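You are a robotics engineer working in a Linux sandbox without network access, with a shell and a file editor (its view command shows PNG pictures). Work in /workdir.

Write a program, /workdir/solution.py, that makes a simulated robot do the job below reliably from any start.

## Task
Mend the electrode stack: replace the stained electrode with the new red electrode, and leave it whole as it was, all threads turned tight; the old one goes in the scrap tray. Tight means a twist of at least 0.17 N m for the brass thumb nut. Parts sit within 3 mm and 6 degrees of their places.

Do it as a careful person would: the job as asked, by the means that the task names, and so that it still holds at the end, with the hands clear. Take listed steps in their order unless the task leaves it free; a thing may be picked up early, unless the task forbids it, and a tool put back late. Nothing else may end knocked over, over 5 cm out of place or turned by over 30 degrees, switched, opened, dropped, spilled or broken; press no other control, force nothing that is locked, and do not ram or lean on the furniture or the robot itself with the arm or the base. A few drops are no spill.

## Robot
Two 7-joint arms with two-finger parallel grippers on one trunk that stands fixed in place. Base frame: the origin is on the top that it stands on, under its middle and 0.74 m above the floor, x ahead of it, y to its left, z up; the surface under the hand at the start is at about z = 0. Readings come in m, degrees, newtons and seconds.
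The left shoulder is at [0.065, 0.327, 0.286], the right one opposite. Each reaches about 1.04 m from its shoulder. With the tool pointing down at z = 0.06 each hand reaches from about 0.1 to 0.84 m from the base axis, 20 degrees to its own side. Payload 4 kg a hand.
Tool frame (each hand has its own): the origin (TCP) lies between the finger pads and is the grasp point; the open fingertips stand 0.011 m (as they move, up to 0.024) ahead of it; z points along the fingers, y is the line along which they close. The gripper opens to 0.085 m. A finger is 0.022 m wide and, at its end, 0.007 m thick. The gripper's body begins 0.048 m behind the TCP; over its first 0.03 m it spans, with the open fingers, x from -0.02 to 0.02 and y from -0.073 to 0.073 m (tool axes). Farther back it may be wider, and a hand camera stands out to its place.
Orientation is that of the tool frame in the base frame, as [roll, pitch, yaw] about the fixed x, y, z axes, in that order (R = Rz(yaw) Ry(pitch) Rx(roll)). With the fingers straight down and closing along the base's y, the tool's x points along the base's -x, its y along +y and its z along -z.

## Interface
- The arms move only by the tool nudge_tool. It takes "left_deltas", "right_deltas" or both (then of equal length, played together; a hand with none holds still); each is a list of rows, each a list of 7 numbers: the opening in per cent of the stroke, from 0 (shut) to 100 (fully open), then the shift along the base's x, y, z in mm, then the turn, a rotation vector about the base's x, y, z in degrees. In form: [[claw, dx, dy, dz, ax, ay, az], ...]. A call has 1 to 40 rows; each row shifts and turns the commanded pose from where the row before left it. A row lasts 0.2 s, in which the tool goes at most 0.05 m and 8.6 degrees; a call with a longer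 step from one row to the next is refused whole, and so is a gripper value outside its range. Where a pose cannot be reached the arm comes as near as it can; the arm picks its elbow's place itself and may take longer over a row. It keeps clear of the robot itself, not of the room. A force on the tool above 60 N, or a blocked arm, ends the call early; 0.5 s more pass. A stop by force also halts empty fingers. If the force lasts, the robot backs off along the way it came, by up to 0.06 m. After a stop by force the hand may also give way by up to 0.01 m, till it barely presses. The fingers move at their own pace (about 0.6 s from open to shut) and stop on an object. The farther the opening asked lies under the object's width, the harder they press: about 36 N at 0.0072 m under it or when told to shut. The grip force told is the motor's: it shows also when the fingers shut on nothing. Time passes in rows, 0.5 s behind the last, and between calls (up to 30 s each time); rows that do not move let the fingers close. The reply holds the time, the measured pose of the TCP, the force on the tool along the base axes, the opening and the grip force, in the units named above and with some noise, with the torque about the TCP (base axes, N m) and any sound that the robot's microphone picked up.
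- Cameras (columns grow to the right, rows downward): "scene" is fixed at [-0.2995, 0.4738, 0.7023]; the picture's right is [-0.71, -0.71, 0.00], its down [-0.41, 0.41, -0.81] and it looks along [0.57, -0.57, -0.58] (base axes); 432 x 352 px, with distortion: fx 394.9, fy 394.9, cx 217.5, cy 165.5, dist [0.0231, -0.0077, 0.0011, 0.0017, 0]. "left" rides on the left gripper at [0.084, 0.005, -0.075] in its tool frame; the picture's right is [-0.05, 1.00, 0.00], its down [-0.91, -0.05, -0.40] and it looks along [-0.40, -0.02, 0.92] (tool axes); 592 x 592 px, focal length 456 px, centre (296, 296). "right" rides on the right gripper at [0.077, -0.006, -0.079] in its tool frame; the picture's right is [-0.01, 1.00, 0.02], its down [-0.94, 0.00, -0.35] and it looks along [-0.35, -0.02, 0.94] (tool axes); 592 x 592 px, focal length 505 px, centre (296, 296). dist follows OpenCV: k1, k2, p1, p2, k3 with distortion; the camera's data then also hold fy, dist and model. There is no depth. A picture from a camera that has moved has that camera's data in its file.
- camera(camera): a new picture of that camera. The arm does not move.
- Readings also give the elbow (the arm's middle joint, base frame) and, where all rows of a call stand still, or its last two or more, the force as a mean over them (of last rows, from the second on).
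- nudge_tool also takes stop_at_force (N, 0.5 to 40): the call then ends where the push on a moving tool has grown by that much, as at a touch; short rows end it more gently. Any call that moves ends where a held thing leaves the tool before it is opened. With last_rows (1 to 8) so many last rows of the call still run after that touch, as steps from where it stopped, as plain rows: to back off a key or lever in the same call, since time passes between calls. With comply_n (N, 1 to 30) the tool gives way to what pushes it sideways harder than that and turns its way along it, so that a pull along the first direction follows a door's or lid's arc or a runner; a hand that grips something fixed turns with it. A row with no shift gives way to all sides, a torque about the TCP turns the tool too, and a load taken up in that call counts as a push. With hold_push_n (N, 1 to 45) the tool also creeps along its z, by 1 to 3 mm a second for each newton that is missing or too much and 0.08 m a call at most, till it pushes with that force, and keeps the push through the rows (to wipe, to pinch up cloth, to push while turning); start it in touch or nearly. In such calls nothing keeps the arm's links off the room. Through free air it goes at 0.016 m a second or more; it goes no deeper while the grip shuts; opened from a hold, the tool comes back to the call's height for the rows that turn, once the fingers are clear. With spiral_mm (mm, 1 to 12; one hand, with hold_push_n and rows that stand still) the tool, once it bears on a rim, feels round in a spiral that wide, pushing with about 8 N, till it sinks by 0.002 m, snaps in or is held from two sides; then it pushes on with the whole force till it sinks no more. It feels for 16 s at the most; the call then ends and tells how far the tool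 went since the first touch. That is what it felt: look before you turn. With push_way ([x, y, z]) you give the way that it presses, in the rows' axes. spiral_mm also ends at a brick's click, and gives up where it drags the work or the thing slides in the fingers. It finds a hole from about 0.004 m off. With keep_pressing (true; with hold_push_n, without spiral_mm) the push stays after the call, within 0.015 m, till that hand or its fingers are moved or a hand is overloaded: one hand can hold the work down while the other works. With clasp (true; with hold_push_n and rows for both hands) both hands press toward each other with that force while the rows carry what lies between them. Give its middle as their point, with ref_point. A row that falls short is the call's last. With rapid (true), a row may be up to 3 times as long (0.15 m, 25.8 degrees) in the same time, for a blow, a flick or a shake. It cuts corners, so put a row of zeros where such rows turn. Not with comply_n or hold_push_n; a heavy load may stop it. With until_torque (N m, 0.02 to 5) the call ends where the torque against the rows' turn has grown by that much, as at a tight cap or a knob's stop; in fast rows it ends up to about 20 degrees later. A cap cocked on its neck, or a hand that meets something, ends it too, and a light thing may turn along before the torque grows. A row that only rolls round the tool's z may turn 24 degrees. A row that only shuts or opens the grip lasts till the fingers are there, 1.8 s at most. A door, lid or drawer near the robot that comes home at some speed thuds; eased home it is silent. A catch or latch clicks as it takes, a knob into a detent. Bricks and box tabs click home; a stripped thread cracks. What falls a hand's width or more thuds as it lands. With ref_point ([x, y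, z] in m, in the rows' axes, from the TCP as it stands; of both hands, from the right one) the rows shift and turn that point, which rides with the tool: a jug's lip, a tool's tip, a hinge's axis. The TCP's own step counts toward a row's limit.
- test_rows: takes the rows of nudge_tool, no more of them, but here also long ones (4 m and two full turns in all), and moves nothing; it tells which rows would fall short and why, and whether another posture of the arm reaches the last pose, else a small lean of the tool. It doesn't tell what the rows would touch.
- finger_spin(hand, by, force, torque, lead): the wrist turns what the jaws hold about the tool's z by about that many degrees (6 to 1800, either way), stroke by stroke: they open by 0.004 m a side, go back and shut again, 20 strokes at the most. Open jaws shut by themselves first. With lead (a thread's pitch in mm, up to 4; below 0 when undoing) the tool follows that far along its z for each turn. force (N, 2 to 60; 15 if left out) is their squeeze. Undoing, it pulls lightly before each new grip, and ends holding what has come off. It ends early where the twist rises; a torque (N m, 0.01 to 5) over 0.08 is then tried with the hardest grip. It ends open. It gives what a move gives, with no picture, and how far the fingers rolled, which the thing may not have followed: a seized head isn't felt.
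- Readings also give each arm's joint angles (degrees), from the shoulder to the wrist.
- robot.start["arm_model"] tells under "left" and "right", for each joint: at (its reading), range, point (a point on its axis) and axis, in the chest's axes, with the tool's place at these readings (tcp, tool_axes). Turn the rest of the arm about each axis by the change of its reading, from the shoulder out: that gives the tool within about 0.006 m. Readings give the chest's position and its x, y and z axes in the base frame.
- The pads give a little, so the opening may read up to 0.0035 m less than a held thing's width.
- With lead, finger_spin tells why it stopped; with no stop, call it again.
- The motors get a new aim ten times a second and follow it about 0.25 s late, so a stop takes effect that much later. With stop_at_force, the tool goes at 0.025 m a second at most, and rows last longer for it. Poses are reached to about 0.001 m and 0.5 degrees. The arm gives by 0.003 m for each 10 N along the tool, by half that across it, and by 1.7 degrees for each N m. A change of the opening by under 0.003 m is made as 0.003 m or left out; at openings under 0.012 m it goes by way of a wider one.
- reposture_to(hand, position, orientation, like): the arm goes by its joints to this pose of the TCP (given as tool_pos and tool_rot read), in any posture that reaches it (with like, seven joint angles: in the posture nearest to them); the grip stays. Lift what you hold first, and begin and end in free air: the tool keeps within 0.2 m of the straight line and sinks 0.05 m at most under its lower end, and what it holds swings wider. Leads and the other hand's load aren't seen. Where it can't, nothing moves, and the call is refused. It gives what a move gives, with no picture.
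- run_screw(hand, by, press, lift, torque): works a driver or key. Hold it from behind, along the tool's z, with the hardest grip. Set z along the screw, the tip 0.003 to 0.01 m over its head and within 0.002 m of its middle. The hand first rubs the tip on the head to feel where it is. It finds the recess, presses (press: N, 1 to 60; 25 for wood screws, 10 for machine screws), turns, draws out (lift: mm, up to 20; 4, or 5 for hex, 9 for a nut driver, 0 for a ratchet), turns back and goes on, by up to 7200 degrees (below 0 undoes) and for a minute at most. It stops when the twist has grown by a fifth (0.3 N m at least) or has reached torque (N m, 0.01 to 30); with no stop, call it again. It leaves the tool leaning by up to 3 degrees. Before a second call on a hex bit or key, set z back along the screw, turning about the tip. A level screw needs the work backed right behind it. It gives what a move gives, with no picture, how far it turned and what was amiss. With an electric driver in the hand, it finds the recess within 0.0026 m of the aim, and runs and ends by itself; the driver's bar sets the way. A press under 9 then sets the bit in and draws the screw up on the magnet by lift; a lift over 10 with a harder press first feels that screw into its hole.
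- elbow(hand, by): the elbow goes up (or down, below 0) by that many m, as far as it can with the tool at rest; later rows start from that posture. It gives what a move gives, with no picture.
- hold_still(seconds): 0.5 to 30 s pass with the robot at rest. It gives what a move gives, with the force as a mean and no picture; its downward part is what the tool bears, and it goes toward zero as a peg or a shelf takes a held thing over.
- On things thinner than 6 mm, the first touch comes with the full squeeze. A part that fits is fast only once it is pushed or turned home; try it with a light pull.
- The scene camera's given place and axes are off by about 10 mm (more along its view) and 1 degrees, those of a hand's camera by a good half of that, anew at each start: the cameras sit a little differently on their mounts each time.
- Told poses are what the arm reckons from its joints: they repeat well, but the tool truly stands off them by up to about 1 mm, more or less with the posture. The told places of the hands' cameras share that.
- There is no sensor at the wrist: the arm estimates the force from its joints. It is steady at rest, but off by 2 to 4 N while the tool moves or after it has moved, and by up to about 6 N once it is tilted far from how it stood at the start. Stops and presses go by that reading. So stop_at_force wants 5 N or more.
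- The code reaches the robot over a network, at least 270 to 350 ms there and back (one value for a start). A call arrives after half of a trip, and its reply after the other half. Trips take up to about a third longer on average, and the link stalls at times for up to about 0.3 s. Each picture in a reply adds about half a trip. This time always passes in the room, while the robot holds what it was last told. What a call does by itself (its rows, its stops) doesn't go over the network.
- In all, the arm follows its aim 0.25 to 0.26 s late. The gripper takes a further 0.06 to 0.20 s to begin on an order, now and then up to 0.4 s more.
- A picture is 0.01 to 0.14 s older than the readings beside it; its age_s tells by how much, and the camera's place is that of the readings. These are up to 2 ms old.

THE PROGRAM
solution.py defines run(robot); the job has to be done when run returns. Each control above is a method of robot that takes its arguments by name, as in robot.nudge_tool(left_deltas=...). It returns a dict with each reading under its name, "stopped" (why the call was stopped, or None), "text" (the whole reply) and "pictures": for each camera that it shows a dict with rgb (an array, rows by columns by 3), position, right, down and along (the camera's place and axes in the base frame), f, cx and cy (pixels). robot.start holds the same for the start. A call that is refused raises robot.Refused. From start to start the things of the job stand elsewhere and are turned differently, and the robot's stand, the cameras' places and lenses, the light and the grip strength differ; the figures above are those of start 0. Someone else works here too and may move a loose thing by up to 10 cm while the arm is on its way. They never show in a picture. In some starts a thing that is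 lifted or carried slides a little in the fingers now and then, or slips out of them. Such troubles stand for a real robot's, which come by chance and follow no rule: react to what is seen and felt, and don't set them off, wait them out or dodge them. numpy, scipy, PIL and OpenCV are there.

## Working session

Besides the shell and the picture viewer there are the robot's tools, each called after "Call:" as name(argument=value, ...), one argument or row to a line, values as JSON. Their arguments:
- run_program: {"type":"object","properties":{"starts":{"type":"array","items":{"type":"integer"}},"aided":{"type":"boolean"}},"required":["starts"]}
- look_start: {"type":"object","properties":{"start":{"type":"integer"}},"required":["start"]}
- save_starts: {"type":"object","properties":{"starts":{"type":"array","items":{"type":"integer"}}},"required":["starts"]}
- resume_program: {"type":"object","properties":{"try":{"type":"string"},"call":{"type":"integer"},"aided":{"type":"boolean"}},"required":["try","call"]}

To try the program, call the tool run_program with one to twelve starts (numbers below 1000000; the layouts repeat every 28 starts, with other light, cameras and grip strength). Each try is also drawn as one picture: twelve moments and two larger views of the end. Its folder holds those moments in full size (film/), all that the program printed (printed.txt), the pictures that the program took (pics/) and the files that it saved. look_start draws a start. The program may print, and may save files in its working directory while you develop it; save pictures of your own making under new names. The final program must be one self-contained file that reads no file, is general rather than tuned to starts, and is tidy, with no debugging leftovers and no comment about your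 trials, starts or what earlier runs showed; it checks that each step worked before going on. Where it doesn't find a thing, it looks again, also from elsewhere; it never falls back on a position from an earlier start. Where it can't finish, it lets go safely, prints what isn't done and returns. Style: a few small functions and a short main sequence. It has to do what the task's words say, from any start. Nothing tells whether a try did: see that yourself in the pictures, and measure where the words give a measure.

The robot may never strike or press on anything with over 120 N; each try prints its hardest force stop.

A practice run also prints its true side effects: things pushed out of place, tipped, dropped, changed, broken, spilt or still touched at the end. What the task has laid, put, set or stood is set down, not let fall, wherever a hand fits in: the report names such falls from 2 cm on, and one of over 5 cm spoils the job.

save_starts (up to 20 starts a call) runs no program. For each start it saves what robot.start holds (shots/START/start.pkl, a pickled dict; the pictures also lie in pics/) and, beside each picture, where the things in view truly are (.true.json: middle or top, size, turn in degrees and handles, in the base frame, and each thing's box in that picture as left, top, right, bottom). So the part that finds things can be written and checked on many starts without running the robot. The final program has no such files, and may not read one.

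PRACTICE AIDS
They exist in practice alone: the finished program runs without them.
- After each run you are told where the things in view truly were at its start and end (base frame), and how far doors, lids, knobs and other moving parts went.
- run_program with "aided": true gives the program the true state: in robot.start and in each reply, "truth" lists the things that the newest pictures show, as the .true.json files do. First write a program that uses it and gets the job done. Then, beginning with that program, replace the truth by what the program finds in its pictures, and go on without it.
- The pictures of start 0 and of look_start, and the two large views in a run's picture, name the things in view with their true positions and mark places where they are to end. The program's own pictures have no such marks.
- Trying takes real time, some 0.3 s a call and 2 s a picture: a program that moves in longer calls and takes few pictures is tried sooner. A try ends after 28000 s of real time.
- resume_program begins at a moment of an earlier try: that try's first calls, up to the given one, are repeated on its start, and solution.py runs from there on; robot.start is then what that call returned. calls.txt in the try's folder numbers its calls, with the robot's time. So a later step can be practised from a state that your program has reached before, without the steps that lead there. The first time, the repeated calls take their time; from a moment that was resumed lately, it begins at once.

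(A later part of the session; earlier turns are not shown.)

Call:
run_program(
  starts=[142,143,145,146,147,148,150,151,155,166],
)

```text
start 142: the program ran to its end; ended at 1635 s after 481 calls; force stops 0; side effects: none; picture: runs/055_start142/film.png
truly, at the start (base frame, m): white electrode middle [0.289, 0.007, 0.018], turned -83.0 degrees; green electrode middle [0.289, 0.007, 0.035], turned -83.0 degrees; red electrode middle [0.221, 0.151, 0.004], turned -119.0 degrees; yellow electrode middle [0.289, 0.007, 0.066], turned -83.0 degrees; purple electrode middle [0.289, 0.007, 0.082], turned -83.0 degrees; blue electrode middle [0.289, 0.007, 0.097], turned -83.0 degrees; clamp bar middle [0.289, 0.007, 0.111], turned -83.0 degrees; brass thumb nut middle [0.285, 0.044, 0.124], turned 172.0 degrees; brass thumb nut middle [0.294, -0.03, 0.125], turned -48.0 degrees; stained electrode middle [0.289, 0.007, 0.05], turned -83.0 degrees; leaflet middle [0.505, -0.012, 0.128], turned -87.0 degrees; spares case middle [0.485, -0.473, 0.078], turned 71.0 degrees; scrap tray middle [0.168, -0.125, 0.008], turned -127.0 degrees
truly, at the end (base frame, m): white electrode middle [0.289, 0.007, 0.018], turned -83.0 degrees; green electrode middle [0.289, 0.008, 0.034], turned -83.0 degrees; red electrode middle [0.289, 0.007, 0.05], turned -84.0 degrees; yellow electrode middle [0.289, 0.008, 0.065], turned -83.0 degrees; purple electrode middle [0.29, 0.007, 0.081], turned -84.0 degrees; blue electrode middle [0.29, 0.007, 0.096], turned -83.0 degrees; clamp bar middle [0.289, 0.007, 0.11], turned -83.0 degrees; brass thumb nut middle [0.285, 0.044, 0.123], turned -21.0 degrees; brass thumb nut middle [0.294, -0.03, 0.123],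 turned -109.0 degrees; stained electrode middle [0.169, -0.124, 0.008], turned -127.0 degrees; scrap tray inside top [0.169, -0.124, 0.0], turned -127.0 degrees; leaflet middle [0.505, -0.012, 0.128], turned -87.0 degrees; scrap tray middle [0.169, -0.124, 0.008], turned -127.0 degrees
the blue electrode slipped out of the fingers
calls 481 sim 1634.6 cpu 10

start 143: the program ran to its end; ended at 1484 s after 443 calls; force stops 0; side effects: none; picture: runs/055_start143/film.png
truly, at the start (base frame, m): white electrode middle [0.32, 0.002, 0.018], turned -77.0 degrees; green electrode middle [0.32, 0.002, 0.035], turned -77.0 degrees; red electrode middle [0.185, 0.056, 0.004], turned 133.0 degrees; yellow electrode middle [0.32, 0.002, 0.065], turned -77.0 degrees; purple electrode middle [0.32, 0.002, 0.081], turned -77.0 degrees; blue electrode middle [0.32, 0.002, 0.096], turned -77.0 degrees; clamp bar middle [0.32, 0.002, 0.11], turned -77.0 degrees; brass thumb nut middle [0.312, 0.038, 0.122], turned -77.0 degrees; brass thumb nut middle [0.329, -0.033, 0.124], turned 32.0 degrees; stained electrode middle [0.32, 0.002, 0.05], turned -77.0 degrees; scrap tray inside top [0.31, -0.223, 0.0], turned -115.0 degrees; scrap tray middle [0.31, -0.223, 0.008], turned -115.0 degrees; leaflet middle [0.575, -0.003, 0.129], turned -80.0 degrees; spares case middle [0.596, -0.385, 0.022], turned -101.0 degrees
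truly, at the end (base frame, m): white electrode middle [0.321, 0.002, 0.018], turned -77.0 degrees; green electrode middle [0.321, 0.002, 0.035], turned -77.0 degrees; red electrode middle [0.321, 0.003, 0.05], turned 103.0 degrees; yellow electrode middle [0.321, 0.002, 0.065], turned -76.0 degrees; purple electrode middle [0.32, 0.003, 0.081], turned -77.0 degrees; blue electrode middle [0.321, 0.003, 0.096], turned -77.0 degrees; clamp bar middle [0.321, 0.002, 0.109], turned -77.0 degrees; brass thumb nut middle [0.312, 0.038, 0.122], turned 42.0 degrees; brass thumb nut middle [0.329, -0.033, 0.122], turned 91.0 degrees; stained electrode middle [0.311, -0.225, 0.008], turned -115.0 degrees; scrap tray inside top [0.31, -0.223, 0.0], turned -115.0 degrees; leaflet middle [0.575, -0.003, 0.129], turned -80.0 degrees; scrap tray middle [0.31, -0.223, 0.008], turned -115.0 degrees
calls 443 sim 1483.6 cpu 9

start 145: the program ran to its end; ended at 1442 s after 429 calls; force stops 0; side effects: none; picture: runs/055_start145/film.png
truly, at the start (base frame, m): white electrode middle [0.297, -0.09, 0.021], turned -82.0 degrees; green electrode middle [0.297, -0.09, 0.038], turned -82.0 degrees; red electrode middle [0.338, 0.171, 0.006], turned -96.0 degrees; yellow electrode middle [0.297, -0.09, 0.07], turned -82.0 degrees; purple electrode middle [0.297, -0.09, 0.085], turned -82.0 degrees; blue electrode middle [0.297, -0.09, 0.101], turned -82.0 degrees; clamp bar middle [0.297, -0.09, 0.115], turned -82.0 degrees; brass thumb nut middle [0.291, -0.052, 0.128], turned -82.0 degrees; brass thumb nut middle [0.302, -0.127, 0.128], turned -82.0 degrees; stained electrode middle [0.297, -0.09, 0.054], turned -82.0 degrees; scrap tray inside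 top [0.221, -0.263, 0.002], turned -107.0 degrees; leaflet middle [0.554, -0.16, 0.131], turned -90.0 degrees; scrap tray middle [0.221, -0.263, 0.011], turned -107.0 degrees
truly, at the end (base frame, m): white electrode middle [0.297, -0.09, 0.021], turned -82.0 degrees; green electrode middle [0.297, -0.09, 0.038], turned -82.0 degrees; red electrode middle [0.297, -0.089, 0.054], turned -82.0 degrees; yellow electrode middle [0.297, -0.089, 0.07], turned -82.0 degrees; purple electrode middle [0.297, -0.089, 0.085], turned -82.0 degrees; blue electrode middle [0.297, -0.09, 0.101], turned -82.0 degrees; clamp bar middle [0.297, -0.089, 0.115], turned -82.0 degrees; brass thumb nut middle [0.291, -0.052, 0.128], turned 131.0 degrees; brass thumb nut middle [0.302, -0.127, 0.128], turned 172.0 degrees; stained electrode middle [0.222, -0.262, 0.01], turned -106.0 degrees; scrap tray inside top [0.222, -0.262, 0.002], turned -107.0 degrees; leaflet middle [0.554, -0.16, 0.131], turned -90.0 degrees; scrap tray middle [0.222, -0.262, 0.011], turned -107.0 degrees
calls 429 sim 1441.5 cpu 9

start 146: the program ran to its end; ended at 1496 s after 473 calls; force stops 0; side effects: none; picture: runs/055_start146/film.png
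truly, at the start (base frame, m): white electrode middle [0.328, 0.027, 0.022], turned -101.0 degrees; green electrode middle [0.328, 0.027, 0.04], turned -101.0 degrees; red electrode middle [0.276, 0.13, 0.006], turned -148.0 degrees; yellow electrode middle [0.328, 0.027, 0.075], turned -101.0 degrees; purple electrode middle [0.328, 0.027, 0.092], turned -101.0 degrees; blue electrode middle [0.328, 0.027, 0.109], turned -101.0 degrees; clamp bar middle [0.328, 0.027, 0.124], turned -101.0 degrees; brass thumb nut middle [0.336, 0.067, 0.138], turned -101.0 degrees; brass thumb nut middle [0.32, -0.013, 0.139], turned 92.0 degrees; stained electrode middle [0.328, 0.027, 0.058], turned -101.0 degrees; scrap tray inside top [0.264, -0.13, 0.002], turned -108.0 degrees; service case middle [0.607, 0.44, 0.035], turned -102.0 degrees; leaflet middle [0.612, -0.002, 0.13], turned -102.0 degrees; scrap tray middle [0.264, -0.13, 0.011], turned -108.0 degrees
truly, at the end (base frame, m): white electrode middle [0.328, 0.027, 0.022], turned -101.0 degrees; green electrode middle [0.328, 0.027, 0.04], turned -101.0 degrees; red electrode middle [0.328, 0.026, 0.057], turned -100.0 degrees; yellow electrode middle [0.329, 0.027, 0.074], turned 79.0 degrees; purple electrode middle [0.328, 0.026, 0.091], turned -101.0 degrees; blue electrode middle [0.328, 0.026, 0.108], turned -101.0 degrees; clamp bar middle [0.327, 0.026, 0.123], turned -101.0 degrees; brass thumb nut middle [0.336, 0.067, 0.138], turned 103.0 degrees; brass thumb nut middle [0.32, -0.013, 0.138], turned 27.0 degrees; stained electrode middle [0.264, -0.132, 0.01], turned -107.0 degrees; scrap tray inside top [0.264, -0.13, 0.002], turned -108.0 degrees; scrap tray middle [0.264, -0.13, 0.011], turned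 -108.0 degrees; leaflet middle [0.612, -0.002, 0.13], turned -102.0 degrees
calls 473 sim 1495.7 cpu 11

start 147: the program ran to its end; ended at 1741 s after 482 calls; force stops 0; side effects: none; picture: runs/055_start147/film.png
truly, at the start (base frame, m): white electrode middle [0.323, -0.045, 0.021], turned -85.0 degrees; green electrode middle [0.323, -0.045, 0.038], turned -85.0 degrees; red electrode middle [0.301, 0.089, 0.005], turned -37.0 degrees; yellow electrode middle [0.323, -0.045, 0.071], turned -85.0 degrees; purple electrode middle [0.323, -0.045, 0.088], turned -85.0 degrees; blue electrode middle [0.323, -0.045, 0.104], turned -85.0 degrees; clamp bar middle [0.323, -0.045, 0.118], turned -85.0 degrees; brass thumb nut middle [0.32, -0.006, 0.132], turned -85.0 degrees; brass thumb nut middle [0.327, -0.084, 0.132], turned -85.0 degrees; stained electrode middle [0.323, -0.045, 0.055], turned -85.0 degrees; scrap tray inside top [0.267, -0.241, 0.001], turned -114.0 degrees; leaflet middle [0.532, 0.035, 0.13], turned -69.0 degrees; scrap tray middle [0.267, -0.241, 0.01], turned -114.0 degrees
truly, at the end (base frame, m): white electrode middle [0.323, -0.045, 0.021], turned -85.0 degrees; green electrode middle [0.323, -0.045, 0.038], turned -85.0 degrees; red electrode middle [0.323, -0.045, 0.054], turned -85.0 degrees; yellow electrode middle [0.323, -0.045, 0.071], turned -84.0 degrees; purple electrode middle [0.323, -0.045, 0.087], turned -84.0 degrees; blue electrode middle [0.323, -0.045, 0.104], turned -85.0 degrees; clamp bar middle [0.323, -0.046, 0.118], turned -84.0 degrees; brass thumb nut middle [0.32, -0.006, 0.132], turned 53.0 degrees; brass thumb nut middle [0.327, -0.084, 0.132], turned 26.0 degrees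; stained electrode middle [0.266, -0.238, 0.01], turned -116.0 degrees; scrap tray inside top [0.267, -0.241, 0.001], turned -114.0 degrees; leaflet middle [0.532, 0.035, 0.13], turned -69.0 degrees; scrap tray middle [0.267, -0.241, 0.01], turned -114.0 degrees
the thumb nut slipped out of the fingers
calls 482 sim 1740.7 cpu 10

start 148: the program ran to its end; ended at 1661 s after 468 calls; force stops 0; side effects: none; picture: runs/055_start148/film.png
truly, at the start (base frame, m): white electrode middle [0.27, 0.033, 0.023], turned -75.0 degrees; green electrode middle [0.27, 0.033, 0.041], turned -75.0 degrees; red electrode middle [0.227, 0.187, 0.007], turned 92.0 degrees; yellow electrode middle [0.27, 0.033, 0.076], turned -75.0 degrees; purple electrode middle [0.27, 0.033, 0.093], turned -75.0 degrees; blue electrode middle [0.27, 0.033, 0.11], turned -75.0 degrees; clamp bar middle [0.27, 0.033, 0.125], turned -75.0 degrees; brass thumb nut middle [0.26, 0.073, 0.14], turned -75.0 degrees; brass thumb nut middle [0.28, -0.007, 0.14], turned -75.0 degrees; stained electrode middle [0.27, 0.033, 0.059], turned -75.0 degrees; scrap tray inside top [0.211, -0.21, 0.003], turned -72.0 degrees; leaflet middle [0.504, 0.055, 0.131], turned -57.0 degrees; scrap tray middle [0.211, -0.21, 0.012], turned -72.0 degrees; spares case middle [0.54, -0.407, 0.022], turned -88.0 degrees; service case middle [0.329, 0.524, 0.032], turned -65.0 degrees
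truly, at the end (base frame, m): white electrode middle [0.27, 0.033, 0.023], turned -75.0 degrees; green electrode middle [0.27, 0.033, 0.041], turned -75.0 degrees; red electrode middle [0.27, 0.034, 0.058], turned 105.0 degrees; yellow electrode middle [0.27, 0.033, 0.075], turned -75.0 degrees; purple electrode middle [0.27, 0.033, 0.093], turned -75.0 degrees; blue electrode middle [0.27, 0.034, 0.11], turned -75.0 degrees; clamp bar middle [0.27, 0.033, 0.125], turned -75.0 degrees; brass thumb nut middle [0.26, 0.073, 0.14], turned 36.0 degrees; brass thumb nut middle [0.28, -0.007, 0.139], turned -17.0 degrees; stained electrode middle [0.215, -0.208, 0.011], turned -69.0 degrees; scrap tray inside top [0.211, -0.21, 0.003], turned -72.0 degrees; leaflet middle [0.504, 0.055, 0.131], turned -57.0 degrees; scrap tray middle [0.211, -0.21, 0.012], turned -72.0 degrees
calls 468 sim 1660.6 cpu 10

start 150: the program ran to its end; ended at 1624 s after 446 calls; force stops 0; side effects: none; picture: runs/055_start150/film.png
truly, at the start (base frame, m): white electrode middle [0.323, 0.042, 0.015], turned -100.0 degrees; green electrode middle [0.323, 0.042, 0.032], turned -100.0 degrees; red electrode middle [0.223, 0.129, 0.0], turned -112.0 degrees; yellow electrode middle [0.323, 0.042, 0.064], turned -100.0 degrees; purple electrode middle [0.323, 0.042, 0.08], turned -100.0 degrees; blue electrode middle [0.323, 0.042, 0.096], turned -100.0 degrees; clamp bar middle [0.323, 0.042, 0.11], turned -100.0 degrees; brass thumb nut middle [0.329, 0.08, 0.124], turned 157.0 degrees; brass thumb nut middle [0.316, 0.004, 0.124], turned -100.0 degrees; stained electrode middle [0.323, 0.042, 0.048], turned -100.0 degrees; scrap tray inside top [0.159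, -0.09, -0.004], turned -100.0 degrees; leaflet middle [0.574, 0.06, 0.124], turned -89.0 degrees; service case middle [0.619, 0.492, 0.029], turned -89.0 degrees; scrap tray middle [0.159, -0.09, 0.004], turned -100.0 degrees
truly, at the end (base frame, m): white electrode middle [0.323, 0.042, 0.015], turned -100.0 degrees; green electrode middle [0.323, 0.042, 0.031], turned -100.0 degrees; red electrode middle [0.322, 0.042, 0.047], turned -100.0 degrees; yellow electrode middle [0.322, 0.041, 0.063], turned -99.0 degrees; purple electrode middle [0.323, 0.042, 0.079], turned -100.0 degrees; blue electrode middle [0.322, 0.042, 0.096], turned -100.0 degrees; clamp bar middle [0.322, 0.041, 0.11], turned -100.0 degrees; brass thumb nut middle [0.329, 0.08, 0.123], turned -180.0 degrees; brass thumb nut middle [0.316, 0.004, 0.123], turned -97.0 degrees; stained electrode middle [0.159, -0.09, 0.004], turned -99.0 degrees; scrap tray inside top [0.159, -0.09, -0.004], turned -100.0 degrees; leaflet middle [0.574, 0.06, 0.124], turned -89.0 degrees; scrap tray middle [0.159, -0.09, 0.004], turned -100.0 degrees
calls 446 sim 1623.6 cpu 9

start 151: the program ran to its end; ended at 1421 s after 425 calls; force stops 0; side effects: none; picture: runs/055_start151/film.png
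truly, at the start (base frame, m): white electrode middle [0.248, 0.034, 0.016], turned -94.0 degrees; green electrode middle [0.248, 0.034, 0.034], turned -94.0 degrees; red electrode middle [0.249, 0.172, 0.0], turned -152.0 degrees; yellow electrode middle [0.248, 0.034, 0.067], turned -94.0 degrees; purple electrode middle [0.248, 0.034, 0.084], turned -94.0 degrees; blue electrode middle [0.248, 0.034, 0.101], turned -94.0 degrees; clamp bar middle [0.248, 0.034, 0.116], turned -94.0 degrees; brass thumb nut middle [0.251, 0.074, 0.131], turned 44.0 degrees; brass thumb nut middle [0.246, -0.006, 0.13], turned 37.0 degrees; stained electrode middle [0.248, 0.034, 0.051], turned -94.0 degrees; scrap tray inside top [0.139, -0.147, -0.004], turned -135.0 degrees; leaflet middle [0.497, 0.077, 0.125], turned -96.0 degrees; spares case middle [0.416, -0.439, 0.017], turned -78.0 degrees; scrap tray middle [0.139, -0.147, 0.005], turned -135.0 degrees; service case middle [0.473, 0.499, 0.028], turned -106.0 degrees
truly, at the end (base frame, m): white electrode middle [0.248, 0.034, 0.016], turned -94.0 degrees; green electrode middle [0.248, 0.034, 0.034], turned -94.0 degrees; red electrode middle [0.248, 0.034, 0.05], turned -93.0 degrees; yellow electrode middle [0.248, 0.035, 0.067], turned -94.0 degrees; purple electrode middle [0.248, 0.034, 0.084], turned -94.0 degrees; blue electrode middle [0.249, 0.035, 0.1], turned -94.0 degrees; clamp bar middle [0.249, 0.035, 0.115], turned -94.0 degrees; brass thumb nut middle [0.251, 0.074, 0.129], turned -159.0 degrees; brass thumb nut middle [0.246, -0.006, 0.129], turned 48.0 degrees; stained electrode middle [0.137, -0.149, 0.005], turned -137.0 degrees; scrap tray inside top [0.139, -0.147, -0.004], turned -135.0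 degrees; leaflet middle [0.497, 0.077, 0.125], turned -96.0 degrees; scrap tray middle [0.139, -0.147, 0.005], turned -135.0 degrees
calls 425 sim 1420.5 cpu 9

start 155: the program ran to its end; ended at 1399 s after 429 calls; force stops 0; side effects: none; picture: runs/055_start155/film.png
truly, at the start (base frame, m): white electrode middle [0.234, -0.054, 0.018], turned -95.0 degrees; green electrode middle [0.234, -0.054, 0.036], turned -95.0 degrees; red electrode middle [0.053, 0.123, 0.002], turned 136.0 degrees; yellow electrode middle [0.234, -0.054, 0.07], turned -95.0 degrees; purple electrode middle [0.234, -0.054, 0.087], turned -95.0 degrees; blue electrode middle [0.234, -0.054, 0.103], turned -95.0 degrees; clamp bar middle [0.234, -0.054, 0.118], turned -95.0 degrees; brass thumb nut middle [0.237, -0.014, 0.132], turned -95.0 degrees; brass thumb nut middle [0.23, -0.094, 0.134], turned 169.0 degrees; stained electrode middle [0.234, -0.054, 0.053], turned -95.0 degrees; scrap tray inside top [0.059, -0.173, -0.002], turned -81.0 degrees; leaflet middle [0.439, -0.094, 0.127], turned -81.0 degrees; spares case middle [0.339, -0.529, 0.021], turned -110.0 degrees
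truly, at the end (base frame, m): white electrode middle [0.234, -0.054, 0.018], turned -95.0 degrees; green electrode middle [0.234, -0.054, 0.036], turned -95.0 degrees; red electrode middle [0.233, -0.055, 0.052], turned 85.0 degrees; yellow electrode middle [0.234, -0.055, 0.069], turned -95.0 degrees; purple electrode middle [0.234, -0.054, 0.086], turned -95.0 degrees; blue electrode middle [0.234, -0.054, 0.103], turned -95.0 degrees; clamp bar middle [0.234, -0.054, 0.118], turned -95.0 degrees; brass thumb nut middle [0.237, -0.014, 0.132], turned -109.0 degrees; brass thumb nut middle [0.23, -0.094, 0.132], turned -22.0 degrees; stained electrode middle [0.057, -0.177, 0.007], turned 115.0 degrees; scrap tray inside top [0.059, -0.173, -0.002], turned -81.0 degrees; leaflet middle [0.439, -0.094, 0.127], turned -81.0 degrees; scrap tray middle [0.059, -0.173, 0.007], turned -81.0 degrees
calls 429 sim 1399.0 cpu 13

start 166: the program ran to its end; ended at 1385 s after 440 calls; force stops 0; side effects: none; picture: runs/055_start166/film.png
truly, at the start (base frame, m): white electrode middle [0.279, -0.089, 0.023], turned -92.0 degrees; green electrode middle [0.279, -0.089, 0.04], turned -92.0 degrees; red electrode middle [0.267, 0.123, 0.007], turned -83.0 degrees; yellow electrode middle [0.279, -0.089, 0.074], turned -92.0 degrees; purple electrode middle [0.279, -0.089, 0.091], turned -92.0 degrees; blue electrode middle [0.279, -0.089, 0.108], turned -92.0 degrees; clamp bar middle [0.279, -0.089, 0.122], turned -92.0 degrees; brass thumb nut middle [0.281, -0.049, 0.137], turned -92.0 degrees; brass thumb nut middle [0.278, -0.129, 0.137], turned 18.0 degrees; stained electrode middle [0.279, -0.089, 0.057], turned -92.0 degrees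; spares case middle [0.442, -0.597, 0.022], turned -95.0 degrees; leaflet middle [0.55, -0.164, 0.131], turned -97.0 degrees; service case middle [0.487, 0.347, 0.034], turned -140.0 degrees; scrap tray middle [0.238, -0.287, 0.011], turned -106.0 degrees
truly, at the end (base frame, m): white electrode middle [0.279, -0.089, 0.023], turned -92.0 degrees; green electrode middle [0.279, -0.089, 0.04], turned -92.0 degrees; red electrode middle [0.279, -0.089, 0.057], turned -93.0 degrees; yellow electrode middle [0.28, -0.088, 0.074], turned -93.0 degrees; purple electrode middle [0.28, -0.088, 0.091], turned -92.0 degrees; blue electrode middle [0.28, -0.089, 0.108], turned -92.0 degrees; clamp bar middle [0.279, -0.09, 0.122], turned -92.0 degrees; brass thumb nut middle [0.281, -0.049, 0.137], turned 100.0 degrees; brass thumb nut middle [0.278, -0.129, 0.137], turned -120.0 degrees; stained electrode middle [0.238, -0.285, 0.011], turned -108.0 degrees; scrap tray inside top [0.238, -0.287, 0.003], turned -106.0 degrees; scrap tray middle [0.238, -0.287, 0.012], turned -106.0 degrees; leaflet middle [0.55, -0.164, 0.131], turned -97.0 degrees
calls 440 sim 1384.9 cpu 9
```

```bash
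cd /workdir && cp dev/sol.py solution.py && cmp dev/sol.py dev/sol_v8.py; wc -l solution.py && sed -n 1,500p solution.py
```

```text
1436 solution.py
"""Mend the electrode stack: the stained electrode goes to the scrap tray, the red one in its place.

The right arm does the work, guided by its hand camera; the left one is put out of the way.
Lengths are in metres and angles in degrees. A part's place is the middle of its top face.
"""
import contextlib
import itertools
from dataclasses import dataclass
from typing import NamedTuple

import cv2
import numpy as np
from scipy import ndimage
from scipy.optimize import least_squares
from scipy.spatial import KDTree
from scipy.spatial.transform import Rotation

UP = np.array([0.0, 0.0, 1.0])

# The robot.
SHOULDER = np.array([0.065, -0.327, 0.286])
WRIST_TO_TOOL = 0.31
FINGERTIP = 0.023
FULL_OPENING = 0.085
OVER_ALL = 0.37

# Proportions of the things, in units of the distance between the stack's two rods.
ELECTRODE = np.array([1.265, 0.394, 0.21])
CLAMP_BAR = np.array([1.265, 0.394, 0.161])
NUT = np.array([0.305, 0.305, 0.198])
NUT_PROFILE = [(0.099, 0.06), (0.078, 0.15), (-0.022, 0.15), (-0.099, 0.092)]
BASE_PLATE = np.array([1.82, 1.17, 0.1])
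TRAY = np.array([1.71, 1.45, 0.33])
TRAY_FLOOR = 0.055
HOLE_RADIUS = 0.042
STACK_HEIGHT = 1.63
ROD_OVER_BAR = 0.19
THREAD_LENGTH = 0.095

THREAD_PITCH_MM = 1.0
TIGHT_TORQUE = 0.35
LEAST_TORQUE = 0.22
SURE_HOLE = 0.53
YELLOW_HUE = 47


class Dropped(Exception):
    """The part in the hand has slipped out."""


class GiveUp(Exception):
    """A step cannot be done."""


@contextlib.contextmanager
def slip_noted():
    """Leave the enclosed steps if the part in the hand slips out, and say so."""
    try:
        yield
    except Dropped as mishap:
        print(mishap)


# ---------------------------------------------------------------- geometry

def heading(yaw):
    return np.array([np.cos(np.radians(yaw)), np.sin(np.radians(yaw)), 0.0])


def bearing(vector):
    return np.degrees(np.arctan2(vector[1], vector[0]))


def near_angle(angle, middle):
    """The same angle, written within half a turn of middle."""
    return middle + (angle - middle + 180) % 360 - 180


def at_height(point, z):
    return np.array([point[0], point[1], z])


def gap(a, b):
    """Level distance between points."""
    return np.linalg.norm((a - b)[..., :2], axis=-1)


def grid(centre, half, step):
    """A level square grid of points, indexed by x and then y."""
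    ticks = np.arange(-round(half / step), round(half / step) + 1) * step
    x, y = np.meshgrid(ticks, ticks, indexing="ij")
    return centre + np.dstack([x, y, np.zeros_like(x)])


def outline(centre, yaw, size):
    """Points along the edges of a level rectangle, and their outward normals."""
    points, normals = [], []
    for side in range(4):
        reach, span = size[side % 2] / 2, size[1 - side % 2] / 2
        normal, along = heading(yaw + 90 * side), heading(yaw + 90 * side + 90)
        for offset in np.linspace(-span, span, int(span / 0.003) + 2):
            points.append(centre + reach * normal + offset * along)
            normals.append(normal)
    return np.array(points), np.array(normals)


def circle(centre, radius):
    """Points on a level circle, and their outward normals."""
    normals = np.array([heading(angle) for angle in range(0, 360, 10)])
    return centre + radius * normals, normals


def outside_by(points, centre, yaw, size):
    """How far points lie outside a level rectangle (below zero: inside it)."""
    local = (points - centre) @ np.column_stack([heading(yaw), heading(yaw + 90)])
    return np.max(np.abs(local) - size[:2] / 2, axis=-1)


def triangulate(eyes, points):
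    """Where the lines of sight through some points meet, and by how much they miss."""
    ways = (points - eyes) / np.linalg.norm(points - eyes, axis=1, keepdims=True)
    across = np.eye(3) - ways[:, :, None] * ways[:, None, :]
    meeting = np.linalg.lstsq(across.reshape(-1, 3), (across @ eyes[..., None]).ravel(), rcond=None)[0]
    return meeting, np.linalg.norm(across @ (meeting - eyes)[..., None], axis=1).max()


class Pose(NamedTuple):
    """A tool pose: fingers down, the camera facing along yaw, then tilted by the rotation vector lean."""
    point: np.ndarray
    yaw: float
    lean: np.ndarray = np.zeros(3)

    @property
    def rotation(self):
        return Rotation.from_rotvec(self.lean, degrees=True) * Rotation.from_euler("yz", [180, self.yaw], degrees=True)

    def backed(self, distance):
        return self._replace(point=self.point - distance * self.rotation.apply(UP))

    def at(self, z):
        return self._replace(point=at_height(self.point, z))


def easy_yaw(point):
    """The yaw at which the right wrist is in the middle of its range."""
    return bearing(point - SHOULDER) - 180


def poses_between(start, goal, step, turn):
    """Evenly spaced poses up to goal, turning the way that the wrist's range allows."""
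    on_the_spot = gap(start.point, goal.point) < 0.03 and abs(near_angle(goal.yaw - start.yaw, 0)) < 10
    goal = goal._replace(yaw=near_angle(goal.yaw, start.yaw if on_the_spot else easy_yaw(goal.point)))
    angle = abs(goal.yaw - start.yaw) + np.linalg.norm(goal.lean - start.lean)
    count = int(max(np.linalg.norm(goal.point - start.point) / step, angle / turn)) + 1
    return [Pose(*(a + (b - a) * k / count for a, b in zip(start, goal))) for k in range(count + 1)]


def within_span(pose):
    return 0.258 < np.linalg.norm(pose.backed(WRIST_TO_TOOL).point - SHOULDER) < 0.715


def reachable(pose):
    """Whether the arm takes a pose easily; a hand that leans far has less leeway in yaw."""
    leeway = 160 if np.linalg.norm(pose.lean) < 40 else 100
    return within_span(pose) and abs(near_angle(pose.yaw - easy_yaw(pose.point), 0)) < leeway


SURVEY = [Pose(np.array([x, y, OVER_ALL]), yaw) for x, y, yaw in (
    (0.34, -0.25, -120), (0.26, -0.02, -90), (0.33, 0.1, -170), (0.27, 0.2, -100), (0.18, 0.15, -30), (0.2, -0.08, 0))]
WIDER_SURVEY = [Pose(np.array([x, y, OVER_ALL]), yaw) for x, y, yaw in (
    (0.28, -0.3, -40), (0.3, -0.42, -110), (0.4, -0.15, -200), (0.25, -0.1, -170), (0.3, 0.1, -260), (0.18, 0.2, -240))]
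LEFT_REST = Pose(np.array([0.12, 0.62, 0.52]), 180)
LEFT_MIDWAY = Pose(np.array([0.25, 0.15, 0.52]), 105)
HANDOVER = Pose(np.array([0.39, -0.07, 0.45]), 105)
LEFT_REACHING_ACROSS = [-66, 11, -63, 138, -95, 75, 144]


# ---------------------------------------------------------------- vision

class Camera:
    """What has been learnt about the hand camera: its tint, the error of its mount, and how it shows red."""

    def __init__(self):
        self.cast = np.ones(3)
        self.mount = np.zeros(6)
        self.red_hue = 12.0

    @property
    def hues(self):
        return {"red": self.red_hue, "brown": self.red_hue + 16, "yellow": YELLOW_HUE,
                "green": 140, "blue": 215, "purple": 270}


class View:
    """A white-balanced picture from the hand camera, with the camera's pose."""

    def __init__(self, picture, camera):
        self.picture, self.camera = picture, camera
        self.rgb = ((picture["rgb"] + 1.0) / camera.cast).astype(np.float32)
        self.remount(camera.mount)

    def remount(self, mount):
        """Correct the told pose by a turn (radians) and a shift in the camera's own axes."""
        told = np.column_stack([self.picture[key] for key in ("right", "down", "along")])
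        self.axes = told @ Rotation.from_rotvec(mount[:3]).as_matrix()
        self.eye = self.picture["position"] + told @ mount[3:]

    def project(self, points):
        local = (points - self.eye) @ self.axes
        middle = [self.picture["cx"], self.picture["cy"]]
        return middle + self.picture["f"] * local[..., :2] / np.maximum(local[..., 2:], 1e-3)

    def sample(self, points, image=None):
        """What the picture, or a mask of it, shows at a grid of points; zero outside it."""
        image = self.rgb if image is None else image.astype(np.float32)
        return cv2.remap(image, self.project(points).astype(np.float32), None, cv2.INTER_LINEAR)

    def slide(self, points, z):
        """Points moved along their lines of sight to height z."""
        return self.eye + (points - self.eye) * (z - self.eye[2]) / (points[..., 2:] - self.eye[2])

    def floor(self, z):
        """A millimetre grid over what the picture covers at height z."""
        return grid(self.slide(self.eye + self.axes[:, 2], z), 0.7 * (self.eye[2] - z), 0.001)


def colour_cast(pictures):
    """The tint that the camera gives to grey things."""
    pixels = np.concatenate([picture["rgb"][::4, ::4].reshape(-1, 3) for picture in pictures]) + 1.0
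    grey = pixels[(pixels.min(1) > 0.65 * pixels.max(1)) & (pixels.min(1) > 60) & (pixels.max(1) < 245)]
    return np.median(grey / grey.mean(1, keepdims=True), axis=0)


def brightness(rgb):
    return rgb.mean(-1)


def yellowness(rgb):
    return np.maximum(np.minimum(rgb[..., 0], 1.3 * rgb[..., 1]) - rgb[..., 2], 0)


def has_hue(rgb, wanted):
    hue, saturation, value = cv2.split(cv2.cvtColor(rgb, cv2.COLOR_RGB2HSV))
    return (np.abs(near_angle(hue - wanted, 0)) < 20) & (saturation > 0.35) & (value > 25)


def ring_mean(image, inner, outer):
    """Mean of an image over a ring (radii in pixels) round each pixel."""
    radius = np.linalg.norm(grid(0, outer + 1, 1), axis=2)
    kernel = ((radius >= inner) & (radius <= outer)).astype(np.float32)
    return cv2.filter2D(image.astype(np.float32), -1, kernel / kernel.sum())


def peaks(points, score, least):
    """The points where a score peaks above least, best first."""
    found = (score == ndimage.maximum_filter(score, 11)) & (score > least)
    return points[found][np.argsort(-score[found])]


def edge_support(view, points, normals):
    """The share of an outline along which the picture shows an edge."""
    across = view.sample(points[:, None] + normals[:, None] * np.linspace(-0.003, 0.003, 13)[:, None])
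    steps = np.abs(across[:, 2:] - across[:, :-2]).max(axis=(1, 2))
    return np.mean(steps > 0.06 * across.mean(axis=(1, 2)) + 3)


def centre_hole(view, point, radius, channel):
    """The middle of the hole near a point, and how surely (0 to 1) the channel rises all round its rim."""
    step = 0.00015
    points = grid(point, radius + 0.003, step)
    slope = np.dstack(np.gradient(ndimage.gaussian_filter(channel(view.sample(points)), 1.5)))
    strength = np.linalg.norm(slope, axis=2, keepdims=True)
    slope /= strength + 0.5 * np.percentile(strength, 90) + 1e-6
    offsets = grid(0, radius + 0.0015, step)[..., :2]
    distance = np.linalg.norm(offsets, axis=2, keepdims=True) + 1e-9
    score = np.full(points.shape[:2], 1e-6)
    for size in radius * np.linspace(0.85, 1.15, 7):
        rim = np.exp(-((distance - size) / (2 * step)) ** 2)
        kernel = offsets / distance * rim / rim.sum()
        match = [cv2.filter2D(slope[..., k], -1, kernel[..., k], borderType=cv2.BORDER_CONSTANT) for k in (0, 1)]
        score = np.maximum(score, sum(match))
    weight = np.maximum(score - 0.9 * score.max(), 0)
    return np.tensordot(weight, points, 2) / weight.sum(), score.max()


def face_hsv(view, centre, yaw, size):
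    """Hue, saturation and value along the plain margin of a plate's top face."""
    margin, _ = outline(centre, yaw, size * [0.92, 0.72, 1])
    return cv2.cvtColor(view.sample(margin[None]), cv2.COLOR_RGB2HSV)[0].T


def face_colour(view, centre, yaw, size):
    """The colour that most of a plate's top face has, or None."""
    hue, saturation, value = face_hsv(view, centre, yaw, size)
    if np.mean((saturation < 0.2) & (value > 30)) > 0.85:
        return "grey"
    hues = view.camera.hues
    nearest = np.argmin([np.abs(near_angle(hue - known, 0)) for known in hues.values()], axis=0)
    votes = np.bincount(nearest[(saturation > 0.2) & (value > 30)], minlength=len(hues))
    return list(hues)[votes.argmax()] if votes.max() > 0.55 * len(hue) else None


def plates_in(view, z, size, unit, colour):
    """The pairs of holes of plates of a colour whose tops lie at about height z."""
    points = view.floor(z)
    light = brightness(view.sample(points)) + 3
    around = ring_mean(light, 5, 7.5)
    uneven = np.sqrt(np.abs(ring_mean(light ** 2, 5, 7.5) - around ** 2))
    spots = peaks(points, (around - ring_mean(light, 0, 2.3) - 1.5 * uneven) / around * (around > 20), 0.1)
    found = []
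    for pair in map(np.array, itertools.combinations(spots[:60], 2)):
        scale, middle, yaw = gap(*pair) / unit, pair.mean(0), bearing(pair[1] - pair[0])
        if (0.88 < scale < 1.16 and face_colour(view, middle, yaw, size * scale) == colour
                and edge_support(view, *outline(middle, yaw, size * scale)) > 0.6):
            holes, sureness = zip(*(centre_hole(view, spot, HOLE_RADIUS * unit * scale, brightness) for spot in pair))
            if min(sureness) > SURE_HOLE:
                found.append(np.array(holes))
    return found


def nuts_in(view, z, unit):
    """The holes of brass nuts whose tops lie at about height z."""
    points = view.floor(z)
    rgb = view.sample(points)
    yellow = yellowness(rgb)
    hollow = 1 - (ring_mean(yellow, 0, 2.3) + 5) / (ring_mean(yellow, 4, 8) + 5)
    holes = peaks(points, hollow * (ring_mean(has_hue(rgb, YELLOW_HUE), 4, 8.5) > 0.85), 0.2)
    rims = [centre_hole(view, hole, HOLE_RADIUS * unit, yellowness) for hole in holes
            if edge_support(view, *circle(hole, NUT[0] * unit / 2)) > 0.85]
    return [hole for hole, sureness in rims if sureness > SURE_HOLE]


def nut_pair(view, z=0.135, unit=0.076):
    """The two nuts on the stack, left one first, as they would lie at a stack's usual height; or None."""
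    for a, b in itertools.combinations(nuts_in(view, z, unit), 2):
        if 0.75 < gap(a, b) / unit < 1.3:
            return np.array([a, b] if a[1] > b[1] else [b, a])
    return None


def patches_in(view, z, hue):
    """The outlines of the patches of a hue, as they would lie at height z."""
    points = view.floor(z)
    mask = has_hue(view.sample(points), hue).astype(np.uint8)
    contours, _ = cv2.findContours(mask, cv2.RETR_EXTERNAL, cv2.CHAIN_APPROX_NONE)
    return [points[contour[:, 0, 1], contour[:, 0, 0]] for contour in contours if len(contour) > 30]


def tray_in(view, z, size):
    """The middle and the yaw of the yellow tray whose rim is at height z, if all of it is in view."""
    for patch in patches_in(view, z, YELLOW_HUE):
        edge = patch[:, :2].astype(np.float32)
        middle, sides, yaw = cv2.minAreaRect(edge)
        scale = np.array([max(sides), min(sides)]) / size[:2]
        if np.all((scale > 0.96) & (scale < 1.15)) and cv2.contourArea(edge) > 0.85 * np.prod(sides):
            return at_height(view.slide(at_height(middle, z), z - size[2] / 4), z), yaw + 90 * (sides[1] > sides[0])
    return None


def shows_seal(view, centre, yaw, size):
    """Whether a plate's face has the black sealing ring that marks an electrode's upper side."""
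    middle = view.sample(grid(centre, 0.16 * size[1], 0.0005)).max(axis=2)
    return np.percentile(middle, 15) < 0.65 * np.percentile(face_hsv(view, centre, yaw, size)[2], 30)


def fit_attitude(outlines, corners, top=None):
    """The middle, yaw and tilt (about its x) of a convex shape that fit its outlines best, and the misfit.

    Each outline comes with the place that it was seen from; top is the middle of the upper face, if known.
    """
    normals, offsets = [], []
    for (eye, edge), angle in itertools.product(outlines, range(0, 360, 15)):
        normal = np.cross(heading(angle + 90), eye - edge[np.argmax(edge @ heading(angle))])
        normals.append(normal / np.linalg.norm(normal))
        offsets.append(normals[-1] @ eye)
    angles = list(itertools.product(range(0, 181, 15), range(0, 360, 5)))
    axes, normals = Rotation.from_euler("xz", angles, degrees=True).as_matrix(), np.array(normals)
    rest = offsets - (normals @ axes @ corners.T).max(axis=2)
    middles = rest @ np.linalg.pinv(normals).T
    if top is not None:
        middles = top - corners[:, 2].max() * axes[:, :, 2] * np.sign(axes[:, 2:, 2])
    misfits = np.std(rest - middles @ normals.T, axis=1)
    best = misfits.argmin()
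    return middles[best], angles[best][1], angles[best][0], misfits[best]


def bare_table(view):
    """Mask of the picture's wide, smooth, neutral grey areas."""
    red, green, blue = cv2.split(np.log(cv2.GaussianBlur(view.rgb, (0, 0), 2.5)))
    neutral = (np.abs(red - blue) < 0.045) & (np.abs(green - (red + blue) / 2) < 0.04)
    glare = (view.picture["rgb"].max(2) > 245) & (view.rgb.min(2) > 200)
    light = brightness(view.rgb)
    plain = (neutral | glare) & (light > 0.4 * np.median(light))
    smooth = ndimage.gaussian_gradient_magnitude(np.log(light + 10), 1.1) < 0.016
    labels, _ = ndimage.label(ndimage.binary_erosion(plain & smooth, iterations=3, border_value=1))
    wide = (labels > 0) & (np.bincount(labels.ravel())[labels] > 0.07 * labels.size)
    return ndimage.binary_dilation(wide, iterations=7, mask=plain)


def height_bounds(views, cells, step):
    """How high things can stand on each cell, given where the views see through to the bare table."""
    masks = [bare_table(view) for view in views]
    height = np.full(cells.shape[:2], 0.28)
    for level in np.linspace(0.26, 0, 14):
        height[sum(view.sample(cells + level * UP, mask) for view, mask in zip(views, masks)) > 1.5] = level
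    height = ndimage.grey_opening(height, 2)
    return np.minimum(height, 0.03 + 3 * step * ndimage.distance_transform_edt(height))


def fit_mount(views, pairs):
    """Fit the camera's mount and both nut tops to sightings from several sides; also gives the misfit in pixels."""
    seen = np.array([view.project(pair) for view, pair in zip(views, pairs)])

    def misfit(x):
        for view in views:
            view.remount(x[:6])
        pixels = np.array([view.project(x[6:].reshape(2, 3)) for view in views]) - seen
        return np.concatenate([pixels.ravel(), x[:3] / 0.03, x[3:6] / 0.02])

    guess = np.concatenate([np.zeros(6), np.median(pairs, axis=0).ravel()])
    fit = least_squares(misfit, guess, loss="soft_l1", f_scale=0.5, x_scale=0.01)
    return fit.x[:6], fit.x[6:].reshape(2, 3), np.median(np.abs(fit.fun))


# ---------------------------------------------------------------- the things on the table

@dataclass(eq=False)
class Part:
    name: str
    colour: str
    size: np.ndarray
    point: np.ndarray = None
    yaw: float = 0.0
    tilt: float = 0.0
    fallen: bool = False

    def place(self, holes):
        self.point = np.mean(holes, axis=0)
        self.yaw = bearing(holes[1] - holes[0]) if len(holes) == 2 else self.yaw

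    @property
    def is_nut(self):
        return self.colour == "brass"

    @property
    def hold(self):
        """How far the fingertips reach down its sides."""
        return 0.63 * self.size[2] if self.is_nut else self.size[2] - 0.003

    @property
    def opening(self):
        """How wide the fingers open to go round it."""
        return self.size[1] + 0.016

    @property
    def corners(self):
        """Points that span its shape, about its middle."""
        if self.is_nut:
            return np.concatenate([circle(z * UP, radius)[0][::2] for z, radius in NUT_PROFILE]) * self.size / NUT
        return np.array(list(itertools.product((-0.5, 0.5), repeat=3))) * self.size


class Grip(NamedTuple):
    """How the fingers sit on a part: turned from its yaw, tilted, and shifted along it from its middle."""
    turn: float = 0.0
    pitch: float = 0.0
    roll: float = 0.0
    shift: float = 0.0
    slack: float = 0.016

    def tilted(self, tips, yaw):
        """The tool's pose with its fingertips at a point."""
        return Pose(tips, yaw, self.pitch * heading(yaw + 90) + self.roll * heading(yaw)).backed(FINGERTIP)

    def pose(self, part, point, yaw):
        """The tool's pose when the part is at a place."""
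        depth = part.hold - 0.011 * abs(np.radians(self.pitch)) - 0.02 * abs(np.radians(self.roll))
        return self.tilted(point + self.shift * heading(yaw + self.turn) - depth * UP, yaw + self.turn)

    @property
    def awkwardness(self):
        return abs(self.pitch) + 3 * abs(self.roll) + 600 * abs(self.shift)


class Bench:
    """What is known of the table and of the things on it, and where there is room for the hand."""
    CELL = 0.008

    def __init__(self, rods, bar_top):
        self.unit = gap(*rods)
        self.rods = [at_height(rod, bar_top + ROD_OVER_BAR * self.unit) for rod in rods]
        self.middle = np.mean(self.rods, axis=0)
        self.yaw = near_angle(bearing(rods[1] - rods[0]) * 2, easy_yaw(self.middle) * 2) / 2
        self.bar_top = self.pile_top = bar_top
        self.table = bar_top - STACK_HEIGHT * self.unit
        self.tray = Part("scrap tray", "yellow", TRAY * self.unit)
        self.parts = [self.tray]
        self.cells = grid(np.array([0.3, -0.1, self.table]), 0.55, self.CELL)
        self.heights = np.zeros(self.cells.shape[:2])
        self.robot = self.robot_points()
```

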